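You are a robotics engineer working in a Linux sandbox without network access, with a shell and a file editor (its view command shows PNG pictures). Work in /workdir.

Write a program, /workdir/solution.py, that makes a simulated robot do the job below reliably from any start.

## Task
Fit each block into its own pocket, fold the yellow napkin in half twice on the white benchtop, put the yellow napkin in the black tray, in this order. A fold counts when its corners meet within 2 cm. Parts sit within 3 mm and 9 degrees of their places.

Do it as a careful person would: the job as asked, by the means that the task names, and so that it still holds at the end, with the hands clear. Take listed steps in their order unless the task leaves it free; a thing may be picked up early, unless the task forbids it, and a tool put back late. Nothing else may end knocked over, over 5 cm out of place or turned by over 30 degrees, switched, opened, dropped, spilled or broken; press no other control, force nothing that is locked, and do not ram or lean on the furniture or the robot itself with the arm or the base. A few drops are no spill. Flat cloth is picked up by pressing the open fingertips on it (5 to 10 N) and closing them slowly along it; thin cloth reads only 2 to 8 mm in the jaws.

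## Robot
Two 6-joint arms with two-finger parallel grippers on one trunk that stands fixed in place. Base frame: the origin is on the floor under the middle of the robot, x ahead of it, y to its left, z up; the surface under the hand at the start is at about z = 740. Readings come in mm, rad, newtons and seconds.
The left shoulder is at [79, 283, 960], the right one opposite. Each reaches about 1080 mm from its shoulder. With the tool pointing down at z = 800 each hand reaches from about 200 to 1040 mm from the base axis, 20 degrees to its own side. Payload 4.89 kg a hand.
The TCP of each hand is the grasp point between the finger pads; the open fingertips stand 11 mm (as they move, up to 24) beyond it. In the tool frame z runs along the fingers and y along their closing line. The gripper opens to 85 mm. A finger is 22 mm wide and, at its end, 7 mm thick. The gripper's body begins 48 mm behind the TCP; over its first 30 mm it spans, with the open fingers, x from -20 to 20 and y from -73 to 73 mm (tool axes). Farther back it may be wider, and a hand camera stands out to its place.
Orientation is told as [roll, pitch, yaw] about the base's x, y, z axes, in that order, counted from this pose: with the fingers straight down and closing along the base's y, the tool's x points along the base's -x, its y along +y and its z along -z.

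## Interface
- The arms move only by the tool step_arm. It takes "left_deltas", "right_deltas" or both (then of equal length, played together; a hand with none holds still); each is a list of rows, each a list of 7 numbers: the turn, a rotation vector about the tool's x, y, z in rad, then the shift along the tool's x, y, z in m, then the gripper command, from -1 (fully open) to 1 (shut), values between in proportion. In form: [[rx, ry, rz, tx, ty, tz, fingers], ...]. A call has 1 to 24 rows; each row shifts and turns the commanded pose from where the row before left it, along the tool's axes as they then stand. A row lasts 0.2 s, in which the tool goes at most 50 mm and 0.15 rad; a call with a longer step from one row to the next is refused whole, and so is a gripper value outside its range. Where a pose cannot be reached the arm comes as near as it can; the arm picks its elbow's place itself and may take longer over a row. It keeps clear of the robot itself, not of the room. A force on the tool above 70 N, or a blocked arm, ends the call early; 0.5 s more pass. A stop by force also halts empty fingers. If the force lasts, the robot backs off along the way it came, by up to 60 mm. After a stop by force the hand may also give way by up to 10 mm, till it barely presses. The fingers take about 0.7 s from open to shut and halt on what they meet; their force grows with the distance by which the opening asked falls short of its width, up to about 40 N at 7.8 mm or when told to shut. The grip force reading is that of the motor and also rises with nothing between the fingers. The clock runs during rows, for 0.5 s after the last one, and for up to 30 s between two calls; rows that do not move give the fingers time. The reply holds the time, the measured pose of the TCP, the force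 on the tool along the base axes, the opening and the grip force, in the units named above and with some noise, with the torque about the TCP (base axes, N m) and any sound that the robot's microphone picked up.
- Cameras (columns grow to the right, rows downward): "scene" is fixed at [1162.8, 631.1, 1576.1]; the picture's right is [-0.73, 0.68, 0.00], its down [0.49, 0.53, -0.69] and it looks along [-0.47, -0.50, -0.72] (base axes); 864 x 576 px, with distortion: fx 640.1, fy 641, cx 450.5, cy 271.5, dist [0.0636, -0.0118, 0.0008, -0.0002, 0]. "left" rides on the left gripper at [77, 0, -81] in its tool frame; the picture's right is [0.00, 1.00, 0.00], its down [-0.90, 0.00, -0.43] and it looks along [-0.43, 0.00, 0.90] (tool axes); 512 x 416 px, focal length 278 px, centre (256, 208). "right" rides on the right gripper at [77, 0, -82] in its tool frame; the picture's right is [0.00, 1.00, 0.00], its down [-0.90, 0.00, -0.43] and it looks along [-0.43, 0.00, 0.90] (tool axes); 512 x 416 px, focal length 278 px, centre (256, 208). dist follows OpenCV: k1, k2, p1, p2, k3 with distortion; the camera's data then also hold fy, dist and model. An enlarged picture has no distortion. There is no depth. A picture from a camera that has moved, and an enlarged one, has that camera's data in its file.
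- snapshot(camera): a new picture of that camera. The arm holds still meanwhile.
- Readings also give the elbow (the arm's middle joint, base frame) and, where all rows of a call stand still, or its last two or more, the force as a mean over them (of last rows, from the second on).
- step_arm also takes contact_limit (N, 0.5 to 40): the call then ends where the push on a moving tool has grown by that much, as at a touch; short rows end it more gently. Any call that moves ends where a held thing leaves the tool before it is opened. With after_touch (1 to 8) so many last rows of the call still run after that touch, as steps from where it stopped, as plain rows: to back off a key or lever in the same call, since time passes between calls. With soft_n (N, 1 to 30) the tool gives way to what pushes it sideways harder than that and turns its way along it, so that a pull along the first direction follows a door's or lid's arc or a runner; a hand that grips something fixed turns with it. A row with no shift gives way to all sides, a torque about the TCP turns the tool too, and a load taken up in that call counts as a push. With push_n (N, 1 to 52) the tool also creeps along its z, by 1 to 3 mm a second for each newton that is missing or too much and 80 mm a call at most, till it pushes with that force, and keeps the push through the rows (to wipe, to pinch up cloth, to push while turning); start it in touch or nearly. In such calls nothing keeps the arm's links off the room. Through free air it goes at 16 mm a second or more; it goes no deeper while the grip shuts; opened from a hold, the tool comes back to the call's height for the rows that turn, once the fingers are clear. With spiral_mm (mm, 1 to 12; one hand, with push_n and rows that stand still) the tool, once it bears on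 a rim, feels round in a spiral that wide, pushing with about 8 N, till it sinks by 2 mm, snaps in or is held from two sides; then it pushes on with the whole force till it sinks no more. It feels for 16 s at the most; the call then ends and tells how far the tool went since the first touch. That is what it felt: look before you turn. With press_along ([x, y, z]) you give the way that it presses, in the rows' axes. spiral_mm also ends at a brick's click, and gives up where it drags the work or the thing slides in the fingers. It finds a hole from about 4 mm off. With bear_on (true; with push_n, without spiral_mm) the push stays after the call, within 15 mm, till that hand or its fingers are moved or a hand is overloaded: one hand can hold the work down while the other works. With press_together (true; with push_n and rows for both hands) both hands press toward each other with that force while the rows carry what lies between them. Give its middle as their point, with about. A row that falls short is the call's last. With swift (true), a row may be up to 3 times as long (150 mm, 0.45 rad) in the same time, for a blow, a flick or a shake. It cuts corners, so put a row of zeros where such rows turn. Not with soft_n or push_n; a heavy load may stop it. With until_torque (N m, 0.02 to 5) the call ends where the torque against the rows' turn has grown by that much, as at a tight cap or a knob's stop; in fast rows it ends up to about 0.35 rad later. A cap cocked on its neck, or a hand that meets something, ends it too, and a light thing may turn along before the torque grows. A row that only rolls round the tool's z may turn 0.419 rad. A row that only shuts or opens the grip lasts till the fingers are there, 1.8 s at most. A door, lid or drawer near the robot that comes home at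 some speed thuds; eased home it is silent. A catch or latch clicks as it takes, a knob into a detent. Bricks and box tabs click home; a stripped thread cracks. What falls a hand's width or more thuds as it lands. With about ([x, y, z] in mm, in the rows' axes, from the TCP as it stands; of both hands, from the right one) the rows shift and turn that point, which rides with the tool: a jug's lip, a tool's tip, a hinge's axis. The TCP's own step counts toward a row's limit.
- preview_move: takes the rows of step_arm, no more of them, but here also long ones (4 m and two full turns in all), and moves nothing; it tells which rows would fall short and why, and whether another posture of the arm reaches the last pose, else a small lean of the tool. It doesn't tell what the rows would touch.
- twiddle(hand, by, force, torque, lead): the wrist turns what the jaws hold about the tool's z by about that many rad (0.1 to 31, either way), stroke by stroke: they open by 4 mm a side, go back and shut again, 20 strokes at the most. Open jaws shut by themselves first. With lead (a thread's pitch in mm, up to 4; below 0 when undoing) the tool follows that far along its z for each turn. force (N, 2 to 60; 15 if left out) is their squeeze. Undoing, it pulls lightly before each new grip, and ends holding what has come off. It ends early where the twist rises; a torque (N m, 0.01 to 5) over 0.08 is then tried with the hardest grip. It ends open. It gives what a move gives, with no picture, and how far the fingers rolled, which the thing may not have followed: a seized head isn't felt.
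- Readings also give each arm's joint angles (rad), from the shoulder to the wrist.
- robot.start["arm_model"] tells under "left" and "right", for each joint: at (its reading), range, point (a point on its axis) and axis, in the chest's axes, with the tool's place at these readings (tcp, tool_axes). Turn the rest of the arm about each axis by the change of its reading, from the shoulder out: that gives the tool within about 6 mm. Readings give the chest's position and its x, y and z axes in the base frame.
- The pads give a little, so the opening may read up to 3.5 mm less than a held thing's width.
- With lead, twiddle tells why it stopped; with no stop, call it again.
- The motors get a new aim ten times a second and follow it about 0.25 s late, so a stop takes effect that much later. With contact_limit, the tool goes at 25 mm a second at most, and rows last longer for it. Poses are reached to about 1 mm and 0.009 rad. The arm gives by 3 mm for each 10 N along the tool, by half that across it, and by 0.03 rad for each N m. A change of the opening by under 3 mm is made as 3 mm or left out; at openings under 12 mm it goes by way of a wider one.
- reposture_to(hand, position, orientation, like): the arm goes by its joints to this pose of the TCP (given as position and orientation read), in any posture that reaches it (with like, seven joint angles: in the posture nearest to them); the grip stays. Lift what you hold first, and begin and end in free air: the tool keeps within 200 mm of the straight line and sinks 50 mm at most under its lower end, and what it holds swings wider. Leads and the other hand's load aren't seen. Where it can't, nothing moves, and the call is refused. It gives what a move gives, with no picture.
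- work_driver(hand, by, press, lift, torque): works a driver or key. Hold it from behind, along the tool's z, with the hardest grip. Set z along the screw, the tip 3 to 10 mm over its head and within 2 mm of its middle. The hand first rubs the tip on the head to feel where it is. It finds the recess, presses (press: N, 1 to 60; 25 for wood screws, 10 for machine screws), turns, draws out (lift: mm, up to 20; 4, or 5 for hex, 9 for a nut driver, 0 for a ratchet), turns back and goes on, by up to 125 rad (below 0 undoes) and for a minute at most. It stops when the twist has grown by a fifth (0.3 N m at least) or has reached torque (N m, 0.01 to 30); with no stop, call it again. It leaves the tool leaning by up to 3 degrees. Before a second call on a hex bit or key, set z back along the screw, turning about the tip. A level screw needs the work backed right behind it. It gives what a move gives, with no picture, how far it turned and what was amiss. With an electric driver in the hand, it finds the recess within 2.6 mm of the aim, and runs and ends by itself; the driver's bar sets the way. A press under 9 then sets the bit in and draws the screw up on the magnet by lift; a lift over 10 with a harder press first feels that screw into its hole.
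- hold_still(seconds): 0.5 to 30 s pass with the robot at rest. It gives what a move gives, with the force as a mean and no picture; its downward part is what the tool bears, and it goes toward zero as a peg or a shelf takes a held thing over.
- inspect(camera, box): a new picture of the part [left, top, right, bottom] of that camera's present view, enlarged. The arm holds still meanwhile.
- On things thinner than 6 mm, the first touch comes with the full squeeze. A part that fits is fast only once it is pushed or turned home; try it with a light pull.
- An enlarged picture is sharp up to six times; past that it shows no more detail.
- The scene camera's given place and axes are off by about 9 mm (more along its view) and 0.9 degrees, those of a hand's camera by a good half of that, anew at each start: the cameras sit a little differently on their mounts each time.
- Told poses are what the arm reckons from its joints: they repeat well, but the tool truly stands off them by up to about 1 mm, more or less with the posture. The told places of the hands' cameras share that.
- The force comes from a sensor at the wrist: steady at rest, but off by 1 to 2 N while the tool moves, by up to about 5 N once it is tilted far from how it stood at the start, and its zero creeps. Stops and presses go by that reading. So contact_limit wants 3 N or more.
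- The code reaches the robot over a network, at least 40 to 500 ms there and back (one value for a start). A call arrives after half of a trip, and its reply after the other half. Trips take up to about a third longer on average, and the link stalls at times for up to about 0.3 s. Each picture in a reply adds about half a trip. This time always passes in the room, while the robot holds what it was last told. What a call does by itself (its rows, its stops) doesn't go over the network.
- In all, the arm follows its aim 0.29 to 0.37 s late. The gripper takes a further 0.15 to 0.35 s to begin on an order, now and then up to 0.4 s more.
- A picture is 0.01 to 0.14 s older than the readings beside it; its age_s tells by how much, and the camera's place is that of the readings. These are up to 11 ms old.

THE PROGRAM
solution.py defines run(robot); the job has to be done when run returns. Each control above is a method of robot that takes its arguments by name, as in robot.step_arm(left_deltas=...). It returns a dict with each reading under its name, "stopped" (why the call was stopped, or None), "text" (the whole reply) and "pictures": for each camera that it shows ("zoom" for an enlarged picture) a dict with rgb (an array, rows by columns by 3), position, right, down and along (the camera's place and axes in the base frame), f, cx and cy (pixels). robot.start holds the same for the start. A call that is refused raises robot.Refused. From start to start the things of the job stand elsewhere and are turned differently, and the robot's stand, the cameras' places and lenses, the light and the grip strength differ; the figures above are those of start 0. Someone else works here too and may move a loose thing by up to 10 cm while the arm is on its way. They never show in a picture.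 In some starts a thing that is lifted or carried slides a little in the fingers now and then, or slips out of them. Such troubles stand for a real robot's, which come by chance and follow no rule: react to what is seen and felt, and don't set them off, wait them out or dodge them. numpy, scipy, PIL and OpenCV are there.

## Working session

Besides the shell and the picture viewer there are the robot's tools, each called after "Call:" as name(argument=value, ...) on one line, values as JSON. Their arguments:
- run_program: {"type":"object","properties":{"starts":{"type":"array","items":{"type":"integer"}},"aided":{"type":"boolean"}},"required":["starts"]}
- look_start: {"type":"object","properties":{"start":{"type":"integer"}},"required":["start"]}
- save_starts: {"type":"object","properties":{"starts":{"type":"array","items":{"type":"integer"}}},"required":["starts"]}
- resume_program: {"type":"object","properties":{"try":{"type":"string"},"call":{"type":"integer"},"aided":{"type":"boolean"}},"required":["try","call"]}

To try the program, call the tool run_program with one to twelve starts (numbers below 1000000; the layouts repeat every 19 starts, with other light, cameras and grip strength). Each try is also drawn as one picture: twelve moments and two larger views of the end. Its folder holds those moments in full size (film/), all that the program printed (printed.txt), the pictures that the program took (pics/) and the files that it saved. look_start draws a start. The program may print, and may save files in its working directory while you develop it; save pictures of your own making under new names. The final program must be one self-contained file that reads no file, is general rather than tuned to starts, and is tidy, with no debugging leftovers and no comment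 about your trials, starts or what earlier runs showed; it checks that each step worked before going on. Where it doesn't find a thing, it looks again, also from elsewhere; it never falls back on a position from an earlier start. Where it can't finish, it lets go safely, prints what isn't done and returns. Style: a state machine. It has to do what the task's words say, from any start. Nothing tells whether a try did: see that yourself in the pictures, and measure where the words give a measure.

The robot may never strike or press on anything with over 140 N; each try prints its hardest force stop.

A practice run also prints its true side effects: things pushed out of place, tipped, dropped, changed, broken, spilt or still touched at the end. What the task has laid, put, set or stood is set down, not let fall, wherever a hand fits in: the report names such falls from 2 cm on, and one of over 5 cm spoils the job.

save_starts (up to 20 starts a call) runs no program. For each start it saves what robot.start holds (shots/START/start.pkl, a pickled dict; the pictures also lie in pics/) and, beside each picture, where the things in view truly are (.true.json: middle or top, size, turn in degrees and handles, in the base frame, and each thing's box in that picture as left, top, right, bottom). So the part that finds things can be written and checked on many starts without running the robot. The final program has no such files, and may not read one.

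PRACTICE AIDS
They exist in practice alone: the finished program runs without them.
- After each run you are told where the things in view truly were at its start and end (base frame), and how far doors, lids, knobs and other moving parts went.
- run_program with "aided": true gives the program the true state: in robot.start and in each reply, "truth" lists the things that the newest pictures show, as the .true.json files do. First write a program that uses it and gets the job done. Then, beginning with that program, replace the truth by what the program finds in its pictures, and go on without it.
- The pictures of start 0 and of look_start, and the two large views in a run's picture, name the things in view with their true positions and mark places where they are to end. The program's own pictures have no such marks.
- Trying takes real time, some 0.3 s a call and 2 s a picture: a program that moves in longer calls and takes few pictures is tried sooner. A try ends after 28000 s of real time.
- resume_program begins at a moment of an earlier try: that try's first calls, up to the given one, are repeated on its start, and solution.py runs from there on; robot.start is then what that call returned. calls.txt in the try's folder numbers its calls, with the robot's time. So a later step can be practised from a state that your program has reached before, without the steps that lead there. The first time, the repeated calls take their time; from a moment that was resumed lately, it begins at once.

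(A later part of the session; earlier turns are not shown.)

View /workdir/v/a.png

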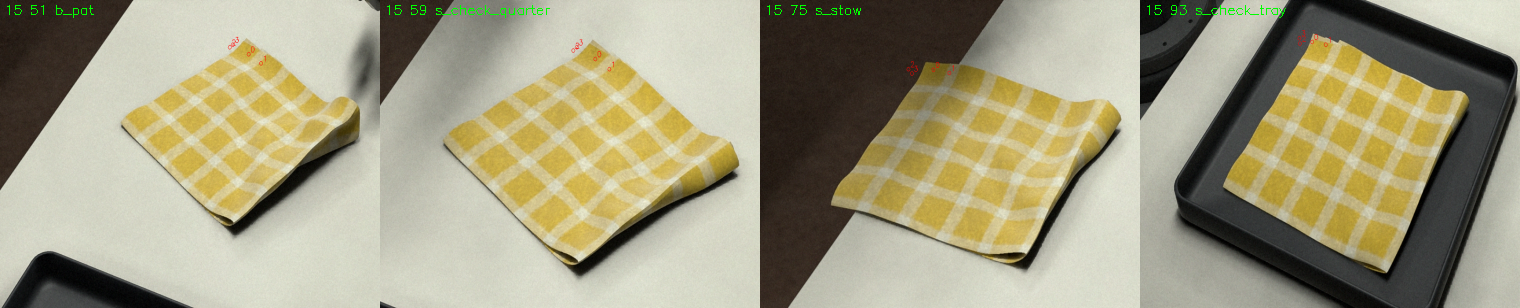

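```bash
cd /workdir && wc -l src/*.py && cat src/p8_napkin.py
```

```text
   500 src/p1_core.py
    78 src/p2_parts.py
   350 src/p3_sight.py
   103 src/p4_grips.py
   288 src/p5_napkin_sight.py
   202 src/p6_survey.py
   179 src/p7_blocks.py
   605 src/p8_napkin.py
   261 src/p9_job.py
  2566 total
# ---------------------------------------------------------------- handling the napkin

SPREAD_OPENING = 38.0
FOLD_OPENING = 50.0
RIDGE_OPENING = 70.0
SCOOP_OPENING = 48.0
PINCH_INSET = 18.0
HEM_INSET = 36.0
PINCH_FORCE = 7.0
FOLD_FORCE = 12.0
OVERHANG = 27.0
HEM_PITCH = 0.85
LEAD = 0.85
EDGE_PITCHES = (0.85, 0.75, 0.62, 0.5, 0.42)
NEAREST_SCOOP = 395.0
FINGER_HALF = 11.0
FRONT_MARGIN = 22.0
ACROSS = -np.pi / 2
AWAY, TOWARD = 1, -1
FOLD_LEANS = (0.0, 0.15, 0.3, 0.4)
ANY_LEAN = (0.0, 0.2, -0.2, 0.38, -0.38, 0.52, -0.55)

Spot = namedtuple("Spot", "index place cornered worth")
Pair = namedtuple("Pair", "merit first second whole")
Hold = namedtuple("Hold", "yaw pitch by_faces", defaults=(False,))
Station = namedtuple("Station", "middle line span height tilt", defaults=(0.0,))
Grasp = namedtuple("Grasp", "cost places line holds opening")
Pickup = namedtuple("Pickup", "place axes at_corner")


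def tips_at(place, height, yaw, pitch, opening=0.0):
    """The pose with the fingertips' lower edge at a height over a place on the bench."""
    tip = at_height(place, BENCH_Z + height + FINGER_HALF * abs(np.sin(pitch)))
    return tool_pose(tip, yaw, pitch).backed(tip_reach(opening))


def pitched(way, pitch, twist=0.0):
    """The axes of a hand that points down and along a way, with one finger over the other unless it is twisted."""
    return turn(heading(way), -pitch) @ turn(np.pi / 2 + twist) @ FINGERS_DOWN


def lower_pad_at(place, axes, opening):
    """The pose of a pitched hand with the end of its lower pad at a place."""
    return Frame(place + np.sign(axes[2, 1]) * axes[:, 1] * opening / 2, axes).backed(tip_reach(opening))


def station_at(left, right, height=0.0):
    return Station((left + right)[:2] / 2, heading(right - left), float(length((right - left)[:2])), height)


def lift_to(here, start):
    """Stations that lift cloth straight up and take it to the one from which it is laid down."""
    height, turning = min(start.height, 215), wrap(start.line - here.line)
    return [Station(here.middle + (start.middle - here.middle) * t, here.line + turning * t, here.span,
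                    height + (start.height - height) * min(1, 2 * t)) for t in (0, 0.25, 0.5, 0.75, 1)]


def tip_of(arm):
    return arm.pose.backed(-tip_reach(arm.opening)).p


def pinch_spots(cloth, front):
    """Places just inside the outline that are worth a pinch: the ends of hems and other points that stick out."""
    outline, count = cloth.outline, len(cloth.outline)
    inner = cloth.plan.places[cloth.depth >= PINCH_INSET]
    marks = [(int(length(outline - hem.points[end]).argmin()), cornered, 1.0)
             for hem in cloth.hems for end, cornered in zip((0, -1), hem.cornered)]
    bend = cloth.bends(10)
    peaks = np.flatnonzero((bend > 0.55) & (bend == ndimage.maximum_filter1d(bend, 15, mode="wrap")))
    marks += [(int(k), False, 0.5) for k in peaks]
    marks += [(k, False, -0.5) for k in range(0, count, 6)]
    spots = []
    for index, cornered, worth in sorted(marks, key=lambda mark: (-mark[1], -mark[2])):
        if all(min((index - s.index) % count, (s.index - index) % count) > 8 for s in spots):
            spots.append(Spot(index, inner[length(inner - outline[index]).argmin()], cornered, worth))
    return [spot for spot in spots if spot.place[0] > front + 16]


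def spreading_pairs(cloth, front, rumpled, random, doubt):
    """Pairs of places to take the napkin by, with their merits: best are those far apart along one hem,
    and away from the rumpled places at which it was last held. The cloth lies to the left of the line from the first place to the second."""
    count = len(cloth.outline)
    on_hem = np.zeros(count, bool)
    for hem in cloth.hems:
        on_hem[length(cloth.outline[:, None] - hem.points).argmin(0)] = True
    spots, pairs = pinch_spots(cloth, front), []
    luck = {spot.index: doubt * random.standard_normal() - 60 * any(length(spot.place - place) < 60 for place in rumpled)
            for spot in spots}
    for a in spots:
        for b in spots:
            arc = np.arange(a.index, a.index + (b.index - a.index) % count) % count
            chord = length(cloth.outline[a.index] - cloth.outline[b.index])
            if length(a.place - b.place) > 95 and len(arc) * OUTLINE_STEP < 1.35 * NAPKIN_SIDE:
                straight = chord / (len(arc) * OUTLINE_STEP)
                merit = min(chord, NAPKIN_SIDE) * (0.3 + 0.7 * on_hem[arc].mean()) * straight ** 1.5
                merit += 25 * (a.worth + b.worth) + 35 * (a.cornered + b.cornered) - 3 * max(0, chord - NAPKIN_SIDE - 5)
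                whole = chord > 0.85 * NAPKIN_SIDE and straight > 0.9 and on_hem[arc].mean() > 0.5
                pairs.append(Pair(merit + luck[a.index] + luck[b.index], a.place, b.place, whole))
    return pairs


class NapkinHands:
    """The hands at work on the napkin. A station tells where they are: the middle between their
    fingertips, the heading of the line from the left one to the right one, their distance and height,
    and their tilt about that line."""

    def __init__(self, rig, scene):
        self.rig, self.scene = rig, scene
        self.holds = {}
        self.let_go_at = {}
        self.scoops = False

    # Planning

    def lane(self):
        """The middle of the clearest square of bench at its front edge, and the room round a napkin there."""
        x = self.scene.front + FRONT_MARGIN + NAPKIN_SIDE / 2
        places = np.array([(x, y) for y in np.arange(-300, 120, 2.0)])
        room = (np.abs(places[:, None] - self.scene.obstacles()[:, :2]) - NAPKIN_SIDE / 2).max(2).min(1)
        best = (np.minimum(room, 30) - 0.04 * np.abs(places[:, 1])).argmax()
        return places[best], room[best]

    def poses(self, station, holds=None, leaning=True):
        poses = {}
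        along = towards(station.line)
        for arm, hold in (holds or self.holds).items():
            place = station.middle - arm.side * along * station.span / 2
            if hold.by_faces:
                twist = -3.1 * station.tilt
                apex = at_height(place + 24 * np.sin(twist) * left_of(along), BENCH_Z + station.height + 20 - 17 * np.sin(twist))
                poses[arm] = Frame(apex, pitched(along, hold.pitch, twist)).backed(tip_reach(0))
                continue
            pose = tips_at(place, station.height, station.line + hold.yaw, hold.pitch)
            tip = pose.backed(-tip_reach(0)).p
            pose = Frame(tip, spin(station.tilt * at_height(along, 0))) @ pose.shifted(-tip)
            poses[arm] = arm.leaning_out(pose, tip) if leaning else pose
        return poses

    def hold_options(self, arm, place, line, stations, opening, swings, leans):
        """The holds that a hand can take at a place and keep through some stations, with their costs and
        poses. A swing turns the closing line from square to the hands' line; a lean tips the hand outward."""
        obstacles = self.scene.obstacles()
        options = []
        for swing, flip, lean in product(swings, (0, 1), leans):
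            hold = Hold(((arm is self.rig.right) + flip) * np.pi + swing, lean if flip else -lean)
            pose = tips_at(place, 0, line + hold.yaw, hold.pitch, opening)
            if not arm.reaches(pose, pose.raised(70)) or hand_room(pose.raised(5), opening, obstacles, True) < 4:
                continue
            later = [self.poses(station, {arm: hold})[arm] for station in stations]
            wound = [arm.angles(p)[0] - arm.angles(pose)[0] - wrap(s.line - line) for p, s in zip(later, stations)]
            if arm.reaches(*later) and np.abs(wound).max() < 1.5 and hand_room(later[-1].raised(5), 25, obstacles) > 2:
                strain = length(rotvec_of(later[-1].R.T @ self.poses(stations[-1], {arm: hold}, False)[arm].R))
                cost = abs(lean - leans[0]) + 0.6 * abs(swing) + 0.1 * flip + 3 * strain
                options.append((cost, hold, [pose] + later))
        return options

    def plan_grasp(self, places, stations, opening, swings, leans):
        """The easiest way for the two hands to pinch two places and go through some stations, or None."""
        left, right = self.rig.arms
        line = heading(places[right] - places[left])
        if abs(wrap(line - ACROSS)) > 2.0:
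            return None
        if stations[0].height > 100:
            stations = lift_to(station_at(places[left], places[right]), stations[0])[:3] + stations
        options = [self.hold_options(arm, places[arm], line, stations, opening, swings, leans) for arm in (left, right)]
        pairs = sorted(((a[0] + b[0] + 0.2 * (a[1].pitch != b[1].pitch), a, b) for a, b in product(*options)),
                       key=lambda pair: pair[0])
        for cost, a, b in pairs[:400]:
            if all(self.rig.arm_gap({left: p, right: q}) > 14 for p, q in zip(a[2], b[2])):
                return Grasp(cost, places, line, {left: a[1], right: b[1]}, opening)
        return None

    def trail(self, end, drop, way, run_up=105):
        """Stations that lay hanging cloth down behind the hands. Going away from the robot they draw it
        up over the bench's front edge, so that its lower hem cannot tuck under; coming toward the robot
        they have a run-up for that."""
        front, x = self.scene.front, end.middle[0]
        if way == AWAY:
            path = [(front - 45, drop + 45, 0), (front - 45, drop - 45, 0),
                    (front + 0.2 * drop, 0.85 * (drop - 45), 0.3), (front + 0.6 * drop, 0.4 * drop, 0.7)]
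        else:
            path = [(x + drop + run_up - 50, drop + 45, 0), (x + drop + run_up - 50, drop + 10, 0), (x + drop - 60, drop - 60, 0)]
        path += [(x - way * 45, 40, 1), (x - way * 12, end.height + 10, 1)] if end.height < 30 else []
        path += [(x, end.height, 1)]
        return [end._replace(middle=np.array([x, end.middle[1]]), height=height, tilt=end.tilt * share) for x, height, share in path]

    # Taking hold and letting go

    def together(self):
        """The holding hands, in groups that can press in one call."""
        return [[arm for arm, hold in self.holds.items() if hold.pitch == pitch]
                for pitch in {hold.pitch for hold in self.holds.values()}]

    def touch_down(self, poses):
        """Lower the fingertips on to the cloth."""
        for _ in range(3):
            touched = self.rig.move({arm: [pose.raised(-8)] for arm, pose in poses.items()}, step=5, contact_limit=4)
            height = max(arm.pose.p[2] - pose.p[2] for arm, pose in poses.items())
            if height < 12 or max(arm.force[2] for arm in poses) > 3:
                break
        if not touched or height > 18:
            raise Trouble(f"the fingertips came to rest {height:.0f} mm over the bench")

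    def approach(self, grasp):
        """Bring the hands over the places of a grasp; gives their poses on the bench."""
        rig = self.rig
        poses = {arm: tips_at(grasp.places[arm], 0, grasp.line + hold.yaw, hold.pitch, grasp.opening)
                 for arm, hold in grasp.holds.items()}
        for arm in poses:
            arm.order = grasp.opening
        if len(poses) == 2:
            rig.travel_both({arm: pose.raised(70) for arm, pose in poses.items()})
        else:
            rig.travel(*next((arm, pose.raised(70)) for arm, pose in poses.items()))
        rig.go({arm: [pose.raised(35)] for arm, pose in poses.items()}, step=20, rest=2)
        self.holds = dict(grasp.holds)
        return poses

    def press(self, poses, force):
        """Press the fingertips on the cloth, and roll each hand till its two fingers bear alike. Gives the options that keep the press."""
        free = {arm: arm.torque[0] for arm in poses}
        self.touch_down(poses)
        options = dict(push_n=force, press_along=straight_down(next(iter(poses.values()))))
        self.rig.play({arm: [arm.still()] * 3 for arm in poses}, **options)
        rolls = dict.fromkeys(poses, 0.0)
        for _ in range(8):
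            rows = {}
            for arm in poses:
                bias = (arm.torque[0] - free[arm]) / (force * (arm.opening + 7) / 2000)
                rolls[arm] = 0.008 * bias + (rolls[arm] if bias * np.sign(rolls[arm]) > 0.8 else 0) if abs(bias) > 0.35 else 0
                tip = Frame(tip_of(arm), spin(rolls[arm] * arm.pose.R[:, 0]))
                rows[arm] = [arm.row(arm.pose, tip @ arm.pose.shifted(-tip.p)), arm.still(), arm.still()]
            if not any(rolls.values()):
                break
            self.rig.play(rows, **options)
        return options

    def close_along(self, arms, pressing):
        """Shut the fingers slowly while they press, going on where a finger's sticking and slipping ends the call."""
        for _ in range(4):
            rows = {arm: [] for arm in arms}
            for order, arm in product((*np.arange(max(arm.opening for arm in arms) - 1, 12.4, -6.25), 0, 0), arms):
                arm.order = min(order, arm.opening)
                rows[arm].append(arm.still())
            if not self.rig.play(rows, **pressing):
                break

    def pinch(self, grasp, force):
        """Press the open fingertips on the cloth and close them slowly along it."""
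        poses = self.approach(grasp)
        for arms in self.together():
            self.close_along(arms, self.press({arm: poses[arm] for arm in arms}, force))
        self.check_held()

    def under_edge(self, edge, axes):
        """The opening with which a pitched hand goes under an edge that overhangs the bench and raises it, and the places of its lower pad."""
        ahead, way = axes[:, 2], unit(at_height(axes[:, 2], 0))
        under = at_height(edge, BENCH_Z - 10) - 5 * way + 22 * ahead
        run = min(OVERHANG, (self.scene.front - 2 - edge[0]) / max(way[0], 0.01))
        opening = min(FULL_OPENING, (24 - 23 * ahead[2]) / (ahead @ way))
        return opening, [under - 30 * ahead + 90 * UP, under - 55 * ahead, under, at_height(edge, BENCH_Z + 10) + run * way]

    def can_take_edge(self, arm, edge, axes):
        arm.order, places = self.under_edge(edge, axes)
        return self.rig.allows(arm, self.rig.crossing(arm, lower_pad_at(places[0], axes, arm.order), TRAVEL_Z)
                               + [lower_pad_at(place, axes, arm.order) for place in places[1:]])

    def take_edge(self, arm, edge, axes):
        """Take an overhanging edge by its faces."""
        arm.order, places = self.under_edge(edge, axes)
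        poses = [lower_pad_at(place, axes, arm.order) for place in places]
        self.rig.travel(arm, poses[0])
        self.holds[arm] = Hold(0.0, poses[0].lean, True)
        self.rig.go({arm: poses[1:]}, step=(20, 10, 6), rest=1)
        self.shut_from_above(arm, places[-1], places[-1], axes)

    def shut_from_above(self, arm, first, last, axes):
< truncated lines 289-366 >
...       inset = HEM_INSET if pair.whole and kept else PINCH_INSET
            along = unit(pair.second - pair.first)
            ends += (inset - PINCH_INSET) * left_of(along) + 5 * np.array([along, -along])
            places = dict(zip((right, left) if (way == AWAY) == kept else (left, right), ends))
            merit = pair.merit + 20 * (way == AWAY) + kept * (60 if pair.whole else 10)
            choices += [(merit - cost, places, inset, way, run_up, pair.whole) for cost, run_up in ((0, 105), (25, 40))[:1 + (way == TOWARD)]]
        for _, places, inset, way, run_up, whole in sorted(choices, key=lambda choice: -choice[0])[:300]:
            end = Station(lane + (way * (NAPKIN_SIDE / 2 - inset - 9) - 9, 0), ACROSS, NAPKIN_SIDE - 2 * PINCH_INSET, inset + 10)
            stations = self.trail(end, NAPKIN_SIDE - inset, way, run_up)
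            narrow = max(length(places[left] - places[right]), 170)
            checked = [stations[0]._replace(span=narrow), stations[0], end._replace(span=narrow), end._replace(height=5)]
            grasp = self.plan_grasp(places, checked, SPREAD_OPENING, (0, 0.4, -0.4, 0.8, -0.8), ANY_LEAN)
            if grasp:
                return grasp, stations, way, NAPKIN_SIDE + (-32 if whole else 10)
        return None

    def spread(self, grasp, stations, way, most):
        """Take the napkin by two places, draw it taut between them, and trail it on to the bench."""
        self.pinch(grasp, PINCH_FORCE)
        here = self.station()
        over_bench = stations[0]._replace(middle=np.maximum(stations[0].middle, (self.scene.front + 90, -np.inf)))
        self.hang(here._replace(span=here.span - 10), over_bench)
        span = min(self.draw_taut(over_bench, most) - 8, stations[0].span + 4)
        stations = [station._replace(span=span) for station in stations]
        self.carry(stations)
        self.lay_hem(stations[-1], way)

    def plan_tug(self, anchor, place, by):
        """A grasp with which one hand holds the cloth down while the other draws a place away from it,
        and that other hand; or None."""
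        way, plans = unit(place - anchor), []
        for puller, reach in product(self.rig.arms, (1.0, 0.6)):
            places = {puller: place, self.rig.other(puller): place + max(reach * length(place - anchor), 150) * -way}
            left, right = (places[arm] + (arm is puller) * by * way for arm in self.rig.arms)
            grasp = self.plan_grasp(places, [station_at(left, right, 99), station_at(left, right)], 0.0, (0, 0.8, -0.8, 1.57, -1.57), ANY_LEAN)
            if grasp:
                plans.append((grasp.cost + abs(grasp.holds[puller].pitch) + 3 * (1 - reach), grasp, puller))
        return min(plans, key=lambda plan: plan[0])[1:] if plans else None

    def tug(self, grasp, puller, by):
        """Smooth the cloth between the two hands' shut fingers."""
        rig, holder = self.rig, self.rig.other(puller)
        way = at_height(unit(grasp.places[puller] - grasp.places[holder]), 0)
        poses = self.approach(grasp)
        self.touch_down(poses)
        rig.play({holder: [holder.still()] * 3}, push_n=14, bear_on=True, press_along=straight_down(holder.pose))
        count = int(by / 6) + 2
        rows = [puller.still()] * 3 + [puller.row(puller.pose, puller.pose.shifted(way * by / count))] * count
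        rig.play({puller: rows + [puller.still()]}, push_n=9, press_along=straight_down(puller.pose))
        self.withdraw(25 * UP)

    def fold_stations(self, span, opening, hem_at):
        """Stations that lay a hanging fold down with its hems at some x."""
        drop = (NAPKIN_SIDE - opening) / 2 + 5
        return self.trail(Station(np.array([hem_at + drop, self.lane()[0][1]]), ACROSS, span, 12, -0.45), drop, AWAY)

    def halving_stations(self, span):
        return self.fold_stations(span, FOLD_OPENING, max(self.scene.front + FRONT_MARGIN + 12, NEAREST_SCOOP * self.scoops))

    def plan_fold(self, first, second):
        """A grasp at the two ends of the first fold, for the left and the right hand, or None."""
        stations = self.halving_stations(length(first - second))
        return self.plan_grasp(dict(zip(self.rig.arms, (first, second))), [stations[0], stations[-1]], FOLD_OPENING, (0,), FOLD_LEANS)

    def fold(self, grasp):
        """Lift the napkin by the line of the fold so that its halves hang together, and trail it down."""
        self.pinch(grasp, FOLD_FORCE)
        here = self.station()
        start = self.halving_stations(here.span)[0]
        self.hang(here, start)
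        self.carry(self.halving_stations(self.draw_taut(start, NAPKIN_SIDE - 22) - 4), step=15)
        self.slip_off((AWAY, 0), FOLD_OPENING / 2)

    def quartering_stations(self, span):
        """Stations for the second fold; the left hand gets ahead on the way, which draws both halves taut from its grip."""
        stations = self.fold_stations(span, RIDGE_OPENING, self.scene.front + FRONT_MARGIN + 32)
        return [station._replace(line=station.line + LEAD * station.tilt, middle=station.middle - (LEAD * station.tilt * span / 2, 0))
                for station in stations]

    def plan_ridge(self, crease, way):
        """How the right hand can pinch up the halved napkin's crease and keep it through the second fold."""
        stations = self.quartering_stations(130)
        options = self.hold_options(self.rig.right, crease, heading(way), [stations[0], stations[-1]], RIDGE_OPENING, (0, -0.04, -0.1), (0.1, 0.25))
        if not options:
            raise Trouble("the right hand cannot make the second fold from where the napkin lies")
        _, hold, poses = min(options, key=lambda option: option[0] + option[1].pitch)
        return hold, poses[0]

    def pinch_ridge(self, hold, pose):
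        rig, right = self.rig, self.rig.right
        rig.go({right: [pose.raised(35)]}, step=20, rest=2)
        self.holds[right] = hold
        self.close_along([right], self.press({right: pose}, FOLD_FORCE))

    def take_half_at_edge(self, edge, crease):
        """Take the halved napkin's overhanging hems by their faces, and pinch up its crease."""
        rig, (left, right), way = self.rig, self.rig.arms, unit(crease - edge)
        hold, pose = self.plan_ridge(crease, way)
        axes = next((axes for axes in (pitched(way, pitch) for pitch in EDGE_PITCHES) if self.can_take_edge(left, edge, axes)), None)
        if axes is None:
            raise Trouble("the left hand cannot get under the hems")
        self.take_edge(left, edge, axes)
        right.order = RIDGE_OPENING
        rig.go({right: rig.crossing(right, pose.raised(70), TRAVEL_Z)})
        self.pinch_ridge(hold, pose)

    def take_half_on_bench(self, edge, crease):
        """Pinch up the halved napkin's crease till the ridge opens a tunnel under its hems, and take these by their faces."""
        rig, (left, right), way = self.rig, self.rig.arms, unit(crease - edge)
        hold, pose = self.plan_ridge(crease, way)
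        axes = pitched(way, HEM_PITCH)
        before, inside, last = (at_height(edge + run * way, BENCH_Z + height) for run, height in ((-17, 7), (19, 7), (36, 20)))
        left.order, right.order = SCOOP_OPENING, RIDGE_OPENING
        outside = lower_pad_at(before, axes, SCOOP_OPENING)
        rig.travel_both({left: outside.raised(60), right: pose.raised(70)})
        self.pinch_ridge(hold, pose)
        rig.go({left: [outside], right: [right.pose.raised(26)]}, step=8, rest=2)
        self.holds[left] = Hold(0.0, HEM_PITCH, True)
        rig.go({left: [lower_pad_at(inside, axes, SCOOP_OPENING)]}, step=6, rest=1)
        self.shut_from_above(left, inside, last, axes)

    def fold_again(self):
        """Let the halved napkin hang from the two ends of the second fold, trail it down, and press the loop that the left finger leaves."""
        rig, (left, right) = self.rig, self.rig.arms
        self.check_held(least=0.7)
        here = self.station()._replace(height=tip_of(right)[2] - BENCH_Z)
        stations = self.quartering_stations(min(here.span, 114))
        self.hang(here, stations[0])
        self.holds[left] = Hold(0.0, HEM_PITCH, True)
        self.carry(stations, step=15)
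        loop = tip_of(left)[:2] - (6, 4)
        rig.set_fingers({left: 16, right: 22})
        del self.holds[left]
        out = -20 * at_height(towards(stations[-1].line), 0)
        rig.go({left: [left.pose.backed(12).shifted(out), left.pose.backed(12).shifted(2 * out).raised(80)]}, step=(6, 20))
        self.slip_off(left_of(towards(stations[-1].line)), RIDGE_OPENING / 2)
        rig.park(right)
        self.pat(left, loop)

    def pat(self, arm, place):
        pose = arm.leaning_out(tips_at(place, 0, 0, 0), at_height(place, BENCH_Z))
        arm.order = 0
        self.rig.travel(arm, pose.raised(45))
        self.rig.move({arm: [pose.raised(-6)]}, step=6, contact_limit=12)
        self.rig.go({arm: [arm.pose.raised(80)]})

    def slide(self, edge, inward, goal):
        """Press on the folded napkin and slide it till a place on one edge is at a goal, with that edge along the bench's front."""
        rig, arm, angle = self.rig, self.rig.right, -heading(inward)
        place = edge + 55 * inward
        pressing = self.press(self.approach(Grasp(0.0, {arm: place}, -angle, {arm: Hold(0.0, 0.0)}, RIDGE_OPENING)), 9)
        shift, first = at_height(goal + (55, 0) - place, 0), arm.pose
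        count = int(max(length(shift) / 8, abs(angle) / 0.09)) + 2
        poses = [Frame(first.p + t * shift, turn(t * angle) @ first.R) for t in np.linspace(0, 1, count)]
        rig.play({arm: [arm.row(a, b) for a, b in zip(poses, poses[1:])] + [arm.still()]}, **pressing)
        self.withdraw(20 * UP)

    def plan_pickup(self, y):
        """Where and how the right hand can take the folded napkin's open edge once it overhangs the bench: from
        the robot's side, or, if the robot's stand leaves no room for that, along the edge at its corner."""
        x = self.scene.front - OVERHANG
        for at_corner, pitch, aside, twist in product((False, True), EDGE_PITCHES, (0, 70), (0, np.pi)):
            middle = np.array([x, y + aside])
            place = middle + (12, NAPKIN_SIDE / 4) if at_corner else middle
            axes = pitched(towards(ACROSS * at_corner), pitch, twist)
            if self.can_take_edge(self.rig.right, place, axes):
                return Pickup(middle, axes, at_corner)
        raise Trouble("the right hand cannot get under the folded napkin's edge")

    def stow(self, place, pickup):
        """Take all layers of the folded napkin by their faces, let it hang, and trail it down in the tray."""
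        rig, arm = self.rig, self.rig.right
        self.take_edge(arm, place, pickup.axes)
        self.check_held(least=2.0)
        slant = ACROSS / 2 * pickup.at_corner
        half, pitch = NAPKIN_SIDE / 4 / np.cos(slant), arm.pose.lean

        def pose_at(origin, run, height, lean):
            return origin @ Frame((run, 0, height), turn(0, pitch - lean) @ turn(-slant) @ pickup.axes).backed(tip_reach(0))

        here = Frame(at_height(tip_of(arm), BENCH_Z), turn(slant))
        rig.go({arm: [pose_at(here, 12, 80, min(pitch, 0.6)), pose_at(here, 60, 2 * half + 35, 0.3)]}, step=12)
        path = [(half + 15, 2 * half + 35, 0.3), (half + 5, 2 * half - 10, 0.3), (0.45 * half, 1.45 * half, 0.45),
                (60 - half, 55, 0.6), (27 - half, 20, 0.6)]
        for quarters in (0, 1, -1, 2):
            poses = [pose_at(self.scene.tray @ Frame((0, 0, 0), turn(slant + quarters * np.pi / 2)), *point) for point in path]
            if rig.allows(arm, poses + [poses[-1].backed(30)]):
                rig.go({arm: poses[:2]}, step=20, rest=2)
                self.check_held(least=2.0)
                rig.go({arm: poses[2:]}, step=10, rest=1)
                rig.set_fingers({arm: 18})
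                self.withdraw(0 * UP, back=30)
                return
        raise Trouble("the right hand cannot lay the napkin in the tray")

    def shift_tray(self, by):
        """Draw the tray sideways with the shut fingers against the inside of its wall."""
        rig, arm, tray = self.rig, self.rig.right, self.scene.tray
        side = np.sign(by)
        start = tips_at(tray.p[:2] + (0, side * (TRAY_HALF - 32)), TRAY_FLOOR + 8, 0, 0)
        arm.order = 0
        rig.travel(arm, start.raised(45))
        if rig.move({arm: [start]}, step=5, contact_limit=5):
            rig.go({arm: [arm.pose.raised(60)]})
            raise Trouble("the fingers met something over the tray")
        end = start.shifted((0, by + side * 19, 0))
        rig.go({arm: [end, end.shifted((0, -side * 10, 0)), end.shifted((0, -side * 10, 110))]}, step=(5, 10, 35))
        self.scene.tray = tray.shifted((0, by, 0))

    def lone_trail(self, arm):
        """Stations along a diagonal of the lane for cloth that hangs from one hand."""
        middle, half = self.lane()[0], np.array([130.0, arm.side * 130.0])
        return [Station(middle + share * half, ACROSS, 0, height) for share, height in ((1, 470), (1, 430), (-0.6, 70), (-0.9, 40))]

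    def lay_from_one_hand(self, arm):
        """Let the napkin hang from one hand, and trail it on to the bench."""
        stations, tip = self.lone_trail(arm), tip_of(arm)
        self.carry([Station(tip[:2], ACROSS, 0, max(260, tip[2] - BENCH_Z))] + stations, step=25)
        self.lay_hem(stations[-1], TOWARD)

    def shake_out(self, places):
        """Lift the napkin by the first of some places that a hand can pinch, so that it falls open."""
        for place, arm in product(places, self.rig.arms[::-1]):
            stations = self.lone_trail(arm)[::3]
            options = self.hold_options(arm, place, ACROSS, stations, SPREAD_OPENING, (0, 0.8, -0.8, 1.57), ANY_LEAN[:5])
            if options:
                cost, hold, _ = min(options, key=lambda option: option[0])
                self.rig.park(self.rig.other(arm))
                self.pinch(Grasp(cost, {arm: place}, ACROSS, {arm: hold}, SPREAD_OPENING), PINCH_FORCE)
                self.lay_from_one_hand(arm)
                return
        raise Trouble("no place of the napkin can be pinched")

    def put_down(self):
        """Set down whatever cloth the hands still hold, and lift them."""
        rig = self.rig
        holding = [arm for arm in self.holds if 0.2 < arm.opening < 14]
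        if holding and tip_of(holding[0])[2] > BENCH_Z + 60:
            arm, other = holding[0], rig.other(holding[0])
            if other in self.holds:
                rig.set_fingers({other: SPREAD_OPENING})
                rig.go({other: [other.pose.raised(40).shifted((0, other.side * 80, 0))]})
                rig.park(other)
            yaw, pitch, _ = tool_angles(arm.pose)
            self.holds = {arm: Hold(yaw - ACROSS, pitch)}
            self.lay_from_one_hand(arm)
        elif self.holds:
            rig.set_fingers({arm: max(arm.opening, SPREAD_OPENING) for arm in self.holds})
            self.withdraw(0 * UP, back=35)
```

```bash
cd /workdir && cat src/p9_job.py
```

```text
# ---------------------------------------------------------------- the job

class State(Enum):
    SURVEY = auto()
    FIND_BLOCKS = auto()
    CHOOSE_BLOCK = auto()
    TAKE_BLOCK = auto()
    FIT_BLOCK = auto()
    STAGE_BLOCK = auto()
    LOOK_AT_NAPKIN = auto()
    MAKE_ROOM = auto()
    SHAKE_OUT = auto()
    SPREAD = auto()
    SMOOTH = auto()
    FOLD_ONCE = auto()
    CHECK_HALF = auto()
    FOLD_TWICE = auto()
    CHECK_QUARTER = auto()
    SLIDE_TO_EDGE = auto()
    STOW = auto()
    CHECK_TRAY = auto()
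    DONE = auto()


VISITS_ALLOWED = {State.SURVEY: 3, State.FIND_BLOCKS: 16, State.CHOOSE_BLOCK: 45, State.TAKE_BLOCK: 45,
                  State.FIT_BLOCK: 25, State.STAGE_BLOCK: 12, State.LOOK_AT_NAPKIN: 60, State.MAKE_ROOM: 3,
                  State.SHAKE_OUT: 3, State.SPREAD: 12, State.SMOOTH: 40, State.FOLD_ONCE: 3, State.CHECK_HALF: 20, State.FOLD_TWICE: 8,
                  State.CHECK_QUARTER: 20, State.SLIDE_TO_EDGE: 8, State.STOW: 4, State.CHECK_TRAY: 8}
BLOCK_STATES = (State.FIND_BLOCKS, State.CHOOSE_BLOCK, State.TAKE_BLOCK, State.FIT_BLOCK, State.STAGE_BLOCK)
AFTER_TROUBLE = {State.SURVEY: State.SURVEY, State.CHECK_HALF: State.CHECK_HALF, State.FOLD_TWICE: State.CHECK_HALF,
                 State.CHECK_QUARTER: State.CHECK_QUARTER, State.SLIDE_TO_EDGE: State.CHECK_QUARTER, State.STOW: State.CHECK_QUARTER,
                 State.CHECK_TRAY: State.CHECK_TRAY, **dict.fromkeys(BLOCK_STATES, State.FIND_BLOCKS)}


class Job:
    """The state machine. Each state's method gives the next state, or raises Trouble."""

    def __init__(self, robot):
        self.rig = Rig(robot)
        self.scene = Scene(self.rig)
        self.block_hand = BlockHand(self.rig, self.scene)
        self.napkin_hands = NapkinHands(self.rig, self.scene)
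        self.random = np.random.default_rng(0)
        self.napkin_hint = self.sheet = self.pale_on_top = self.closed_corner = self.pleat = self.pickup = None
        self.tray_shift = 0.0
        self.poor_spreads = self.tugs = 0
        self.stowed = False
        self.visits = dict.fromkeys(State, 0)

    def run(self, state=State.SURVEY):
        while state is not State.DONE:
            self.visits[state] += 1
            if self.visits[state] > VISITS_ALLOWED[state]:
                break
            try:
                state = getattr(self, state.name.lower())()
            except Trouble as trouble:
                print(f"{state.name}: {trouble}")
                self.free_hands()
                state = AFTER_TROUBLE.get(state, State.LOOK_AT_NAPKIN)
        self.free_hands()
        self.report(state)

    def report(self, state):
        undone = [f"the {shape.name} block is not in its pocket" for shape in SHAPES if shape not in self.scene.seated]
        if not self.stowed:
            undone.append("the napkin is not in the tray, folded twice")
        print(f"Gave up at {state.name}: {'; '.join(undone)}." if undone else "Done.")

    def free_hands(self):
        """Set down whatever is held, and lift the hands clear."""
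        hand = self.block_hand
        try:
            if hand.hold is not None and hand.arm.opening > 8:
                hand.set_aside()
            hand.hold = None
            self.napkin_hands.put_down()
        except Trouble as trouble:
            print(f"letting go: {trouble}")

    def survey(self):
        scene = self.scene
        self.rig.park(self.rig.right)
        scene.find_board()
        scene.calibrate()
        scene.find_front()
        scene.find_napkin()
        if scene.tray is None:
            scene.find_tray()
        return State.FIND_BLOCKS

    def find_blocks(self):
        scene = self.scene
        self.rig.left.order = FULL_OPENING
        scene.loose = {}
        scene.check_pockets()
        if len(scene.seated) == len(SHAPES):
            return State.DONE if self.stowed else State.LOOK_AT_NAPKIN
        scene.find_blocks()
        return State.CHOOSE_BLOCK

    def choose_block(self):
        if not self.scene.loose:
            return State.FIND_BLOCKS
        self.block_hand.plan()
        return State.TAKE_BLOCK

    def take_block(self):
        hand = self.block_hand
        if hand.take():
            return State.FIT_BLOCK if hand.for_pocket else State.STAGE_BLOCK
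        self.scene.refind(hand.shape)
        return State.CHOOSE_BLOCK if hand.shape in self.scene.loose else State.FIND_BLOCKS

    def fit_block(self):
        hand = self.block_hand
        if not hand.fit():
            raise Trouble(f"the {hand.shape.name} block will not go into its pocket")
        return State.CHOOSE_BLOCK if hand.check_seated() else State.FIND_BLOCKS

    def stage_block(self):
        self.block_hand.set_down(self.block_hand.grip.goal)
        return State.CHOOSE_BLOCK

    def see_napkin(self, layers=1):
        self.rig.left.order = FULL_OPENING
        self.rig.park(self.rig.right)
        hint, self.napkin_hint = self.napkin_hint, None
        self.sheet = Sheet(self.scene.find_napkin(hint, layers))
        return self.sheet

    def look_at_napkin(self):
        sheet = self.see_napkin()
        if self.napkin_hands.lane()[1] < 8 and not self.tray_shift:
            return State.MAKE_ROOM
        if self.tugs and sheet.cloth.area > 0.72 * NAPKIN_SIDE ** 2 or any(sheet.open_from(side) for side in range(4)):
            return State.SMOOTH
        self.poor_spreads = self.poor_spreads + 1 if sheet.cloth.area < 0.6 * NAPKIN_SIDE ** 2 else 0
        return State.SHAKE_OUT if self.poor_spreads > 4 else State.SPREAD

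    def make_room(self):
        self.tray_shift = -min(42.0, 2 * (16 - self.napkin_hands.lane()[1]))
        self.napkin_hands.shift_tray(self.tray_shift)
        return State.LOOK_AT_NAPKIN

    def shake_out(self):
        cloth, hands = self.scene.napkin, self.napkin_hands
        spots = sorted(pinch_spots(cloth, self.scene.front), key=lambda spot: -spot.cornered - spot.worth - self.random.random())
        inner = [spot.place + 10 * unit(cloth.middle - spot.place) for spot in spots]
        if self.closed_corner is not None:
            inner.sort(key=lambda place: -length(place - self.closed_corner))
        self.napkin_hint, self.poor_spreads, self.closed_corner = hands.lane()[0], 0, None
        hands.shake_out(inner + [cloth.middle])
        return State.LOOK_AT_NAPKIN

    def spread(self):
        scene, hands = self.scene, self.napkin_hands
        doubt = min(4 + 2 * self.visits[State.SPREAD], 25)
        plan = hands.plan_spread(spreading_pairs(scene.napkin, scene.front, hands.let_go_at.values(), self.random, doubt))
        if plan is None:
            return State.SHAKE_OUT
        self.napkin_hint, self.tugs = hands.lane()[0], 0
        hands.spread(*plan)
        self.pleat = np.mean(list(hands.let_go_at.values()), 0)
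        return State.LOOK_AT_NAPKIN

    def smooth(self):
        """Draw out the pleat that the spreading has left, and then square the weave."""
        hands, pleat = self.napkin_hands, self.sheet.cloth.middle if self.pleat is None else self.pleat
        edge, diagonal = (max(slacks, key=lambda slack: slack.amount) for slacks in self.sheet.slacks())
        if edge.amount < 8 + self.tugs and diagonal.amount < 4 + self.tugs / 2:
            return State.FOLD_ONCE
        slack = edge if edge.amount >= 8 + self.tugs else diagonal
        anchor, place = sorted(slack.ends, key=lambda end: -length(end - pleat))
        plan = self.tugs < 7 and hands.plan_tug(anchor, place, slack.amount + 6)
        if not plan:
            return State.SPREAD
        self.tugs += 1
        hands.tug(*plan, slack.amount + 6)
        return State.LOOK_AT_NAPKIN

    def fold_once(self):
        sheet, hands, plans = self.sheet, self.napkin_hands, []
        for side, on_top in product(range(4), (True, False)):
            weave = sheet.open_from(side)
            if weave:
                ends = sheet.fold_ends(weave, NAPKIN_SIDE / 2, 17)
                grasp = hands.plan_fold(*(ends[::-1] if on_top else ends))
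                if grasp:
                    cost = grasp.cost + 0.2 * abs(wrap(grasp.line - ACROSS)) + 0.05 * weave.lacks[:, int(not on_top)].max()
                    plans.append((cost, grasp, weave.pale_first == on_top))
        if not plans:
            return State.SPREAD
        _, grasp, self.pale_on_top = min(plans, key=lambda plan: plan[0])
        self.napkin_hint = hands.halving_stations(0)[-1].middle - (NAPKIN_SIDE / 5, 0)
        hands.fold(grasp)
        return State.CHECK_HALF

    def check_half(self):
        sheet = self.see_napkin(2)
        side = sheet.side_facing((-1, 0))
        if not sheet.measures(NAPKIN_SIDE - 3, NAPKIN_SIDE / 2, 16, side):
            return State.SPREAD
        return State.FOLD_TWICE

    def fold_twice(self):
        sheet, hands, front = self.sheet, self.napkin_hands, self.scene.front
        weave = sheet.weave(sheet.side_facing((-1, 0)), 4, least=-14)
        sticking_out = np.minimum(weave.lacks[0], 0)
        hems, crease = sheet.fold_ends(weave, (NAPKIN_SIDE + sticking_out[0] - sticking_out[1]) / 2, 17)
        inward = unit(crease - hems)
        edge = hems - 17 * inward
        if hands.scoops:
            hands.take_half_on_bench(edge, crease)
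        elif abs(front - OVERHANG - edge[0]) > 6:
            hands.slide(edge, inward, np.array([front - OVERHANG, max(edge[1], -185)]))
            return State.CHECK_HALF
        else:
            hands.take_half_at_edge(edge, crease)
        self.napkin_hint = hands.lane()[0] - (NAPKIN_SIDE / 8, 0)
        hands.fold_again()
        self.closed_corner = hands.let_go_at[self.rig.right]
        return State.CHECK_QUARTER

    def check_quarter(self):
        sheet = self.see_napkin(4)
        return State.SLIDE_TO_EDGE if sheet.measures(NAPKIN_SIDE / 2 + 5, NAPKIN_SIDE / 2 + 5, 25) else State.SHAKE_OUT

    def slide_to_edge(self):
        sheet, hands = self.sheet, self.napkin_hands
        self.rig.park(self.rig.left)
        if self.tray_shift:
            hands.shift_tray(-self.tray_shift)
            self.tray_shift = 0.0
        edge, inward = sheet.near_edge()
        self.pickup = hands.plan_pickup(edge[1])
        self.napkin_hint = self.pickup.place + (NAPKIN_SIDE / 4, 0)
        hands.slide(edge, inward, self.pickup.place)
        return State.STOW

    def stow(self):
        sheet = self.see_napkin(4)
        edge, inward = sheet.near_edge()
        if abs(edge[0] - self.pickup.place[0]) > 7:
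            return State.SLIDE_TO_EDGE
        if self.pickup.at_corner:
            edge = sheet.cloth.rim(edge + 12 * inward, left_of(inward))
        self.rig.park(self.rig.left)
        self.napkin_hands.stow(edge, self.pickup)
        self.napkin_hint = self.scene.tray.p[:2]
        return State.CHECK_TRAY

    def check_tray(self):
        cloth = self.see_napkin(4).cloth
        beyond = outside_by(TRAY_OUTLINE, self.scene.tray.local(at_height(cloth.outline, BENCH_Z))[:, :2]).max()
        self.stowed = beyond < 20 and cloth.area < 0.32 * NAPKIN_SIDE ** 2
        return State.FIND_BLOCKS if self.stowed else State.SHAKE_OUT


def run(robot):
    Job(robot).run()
```

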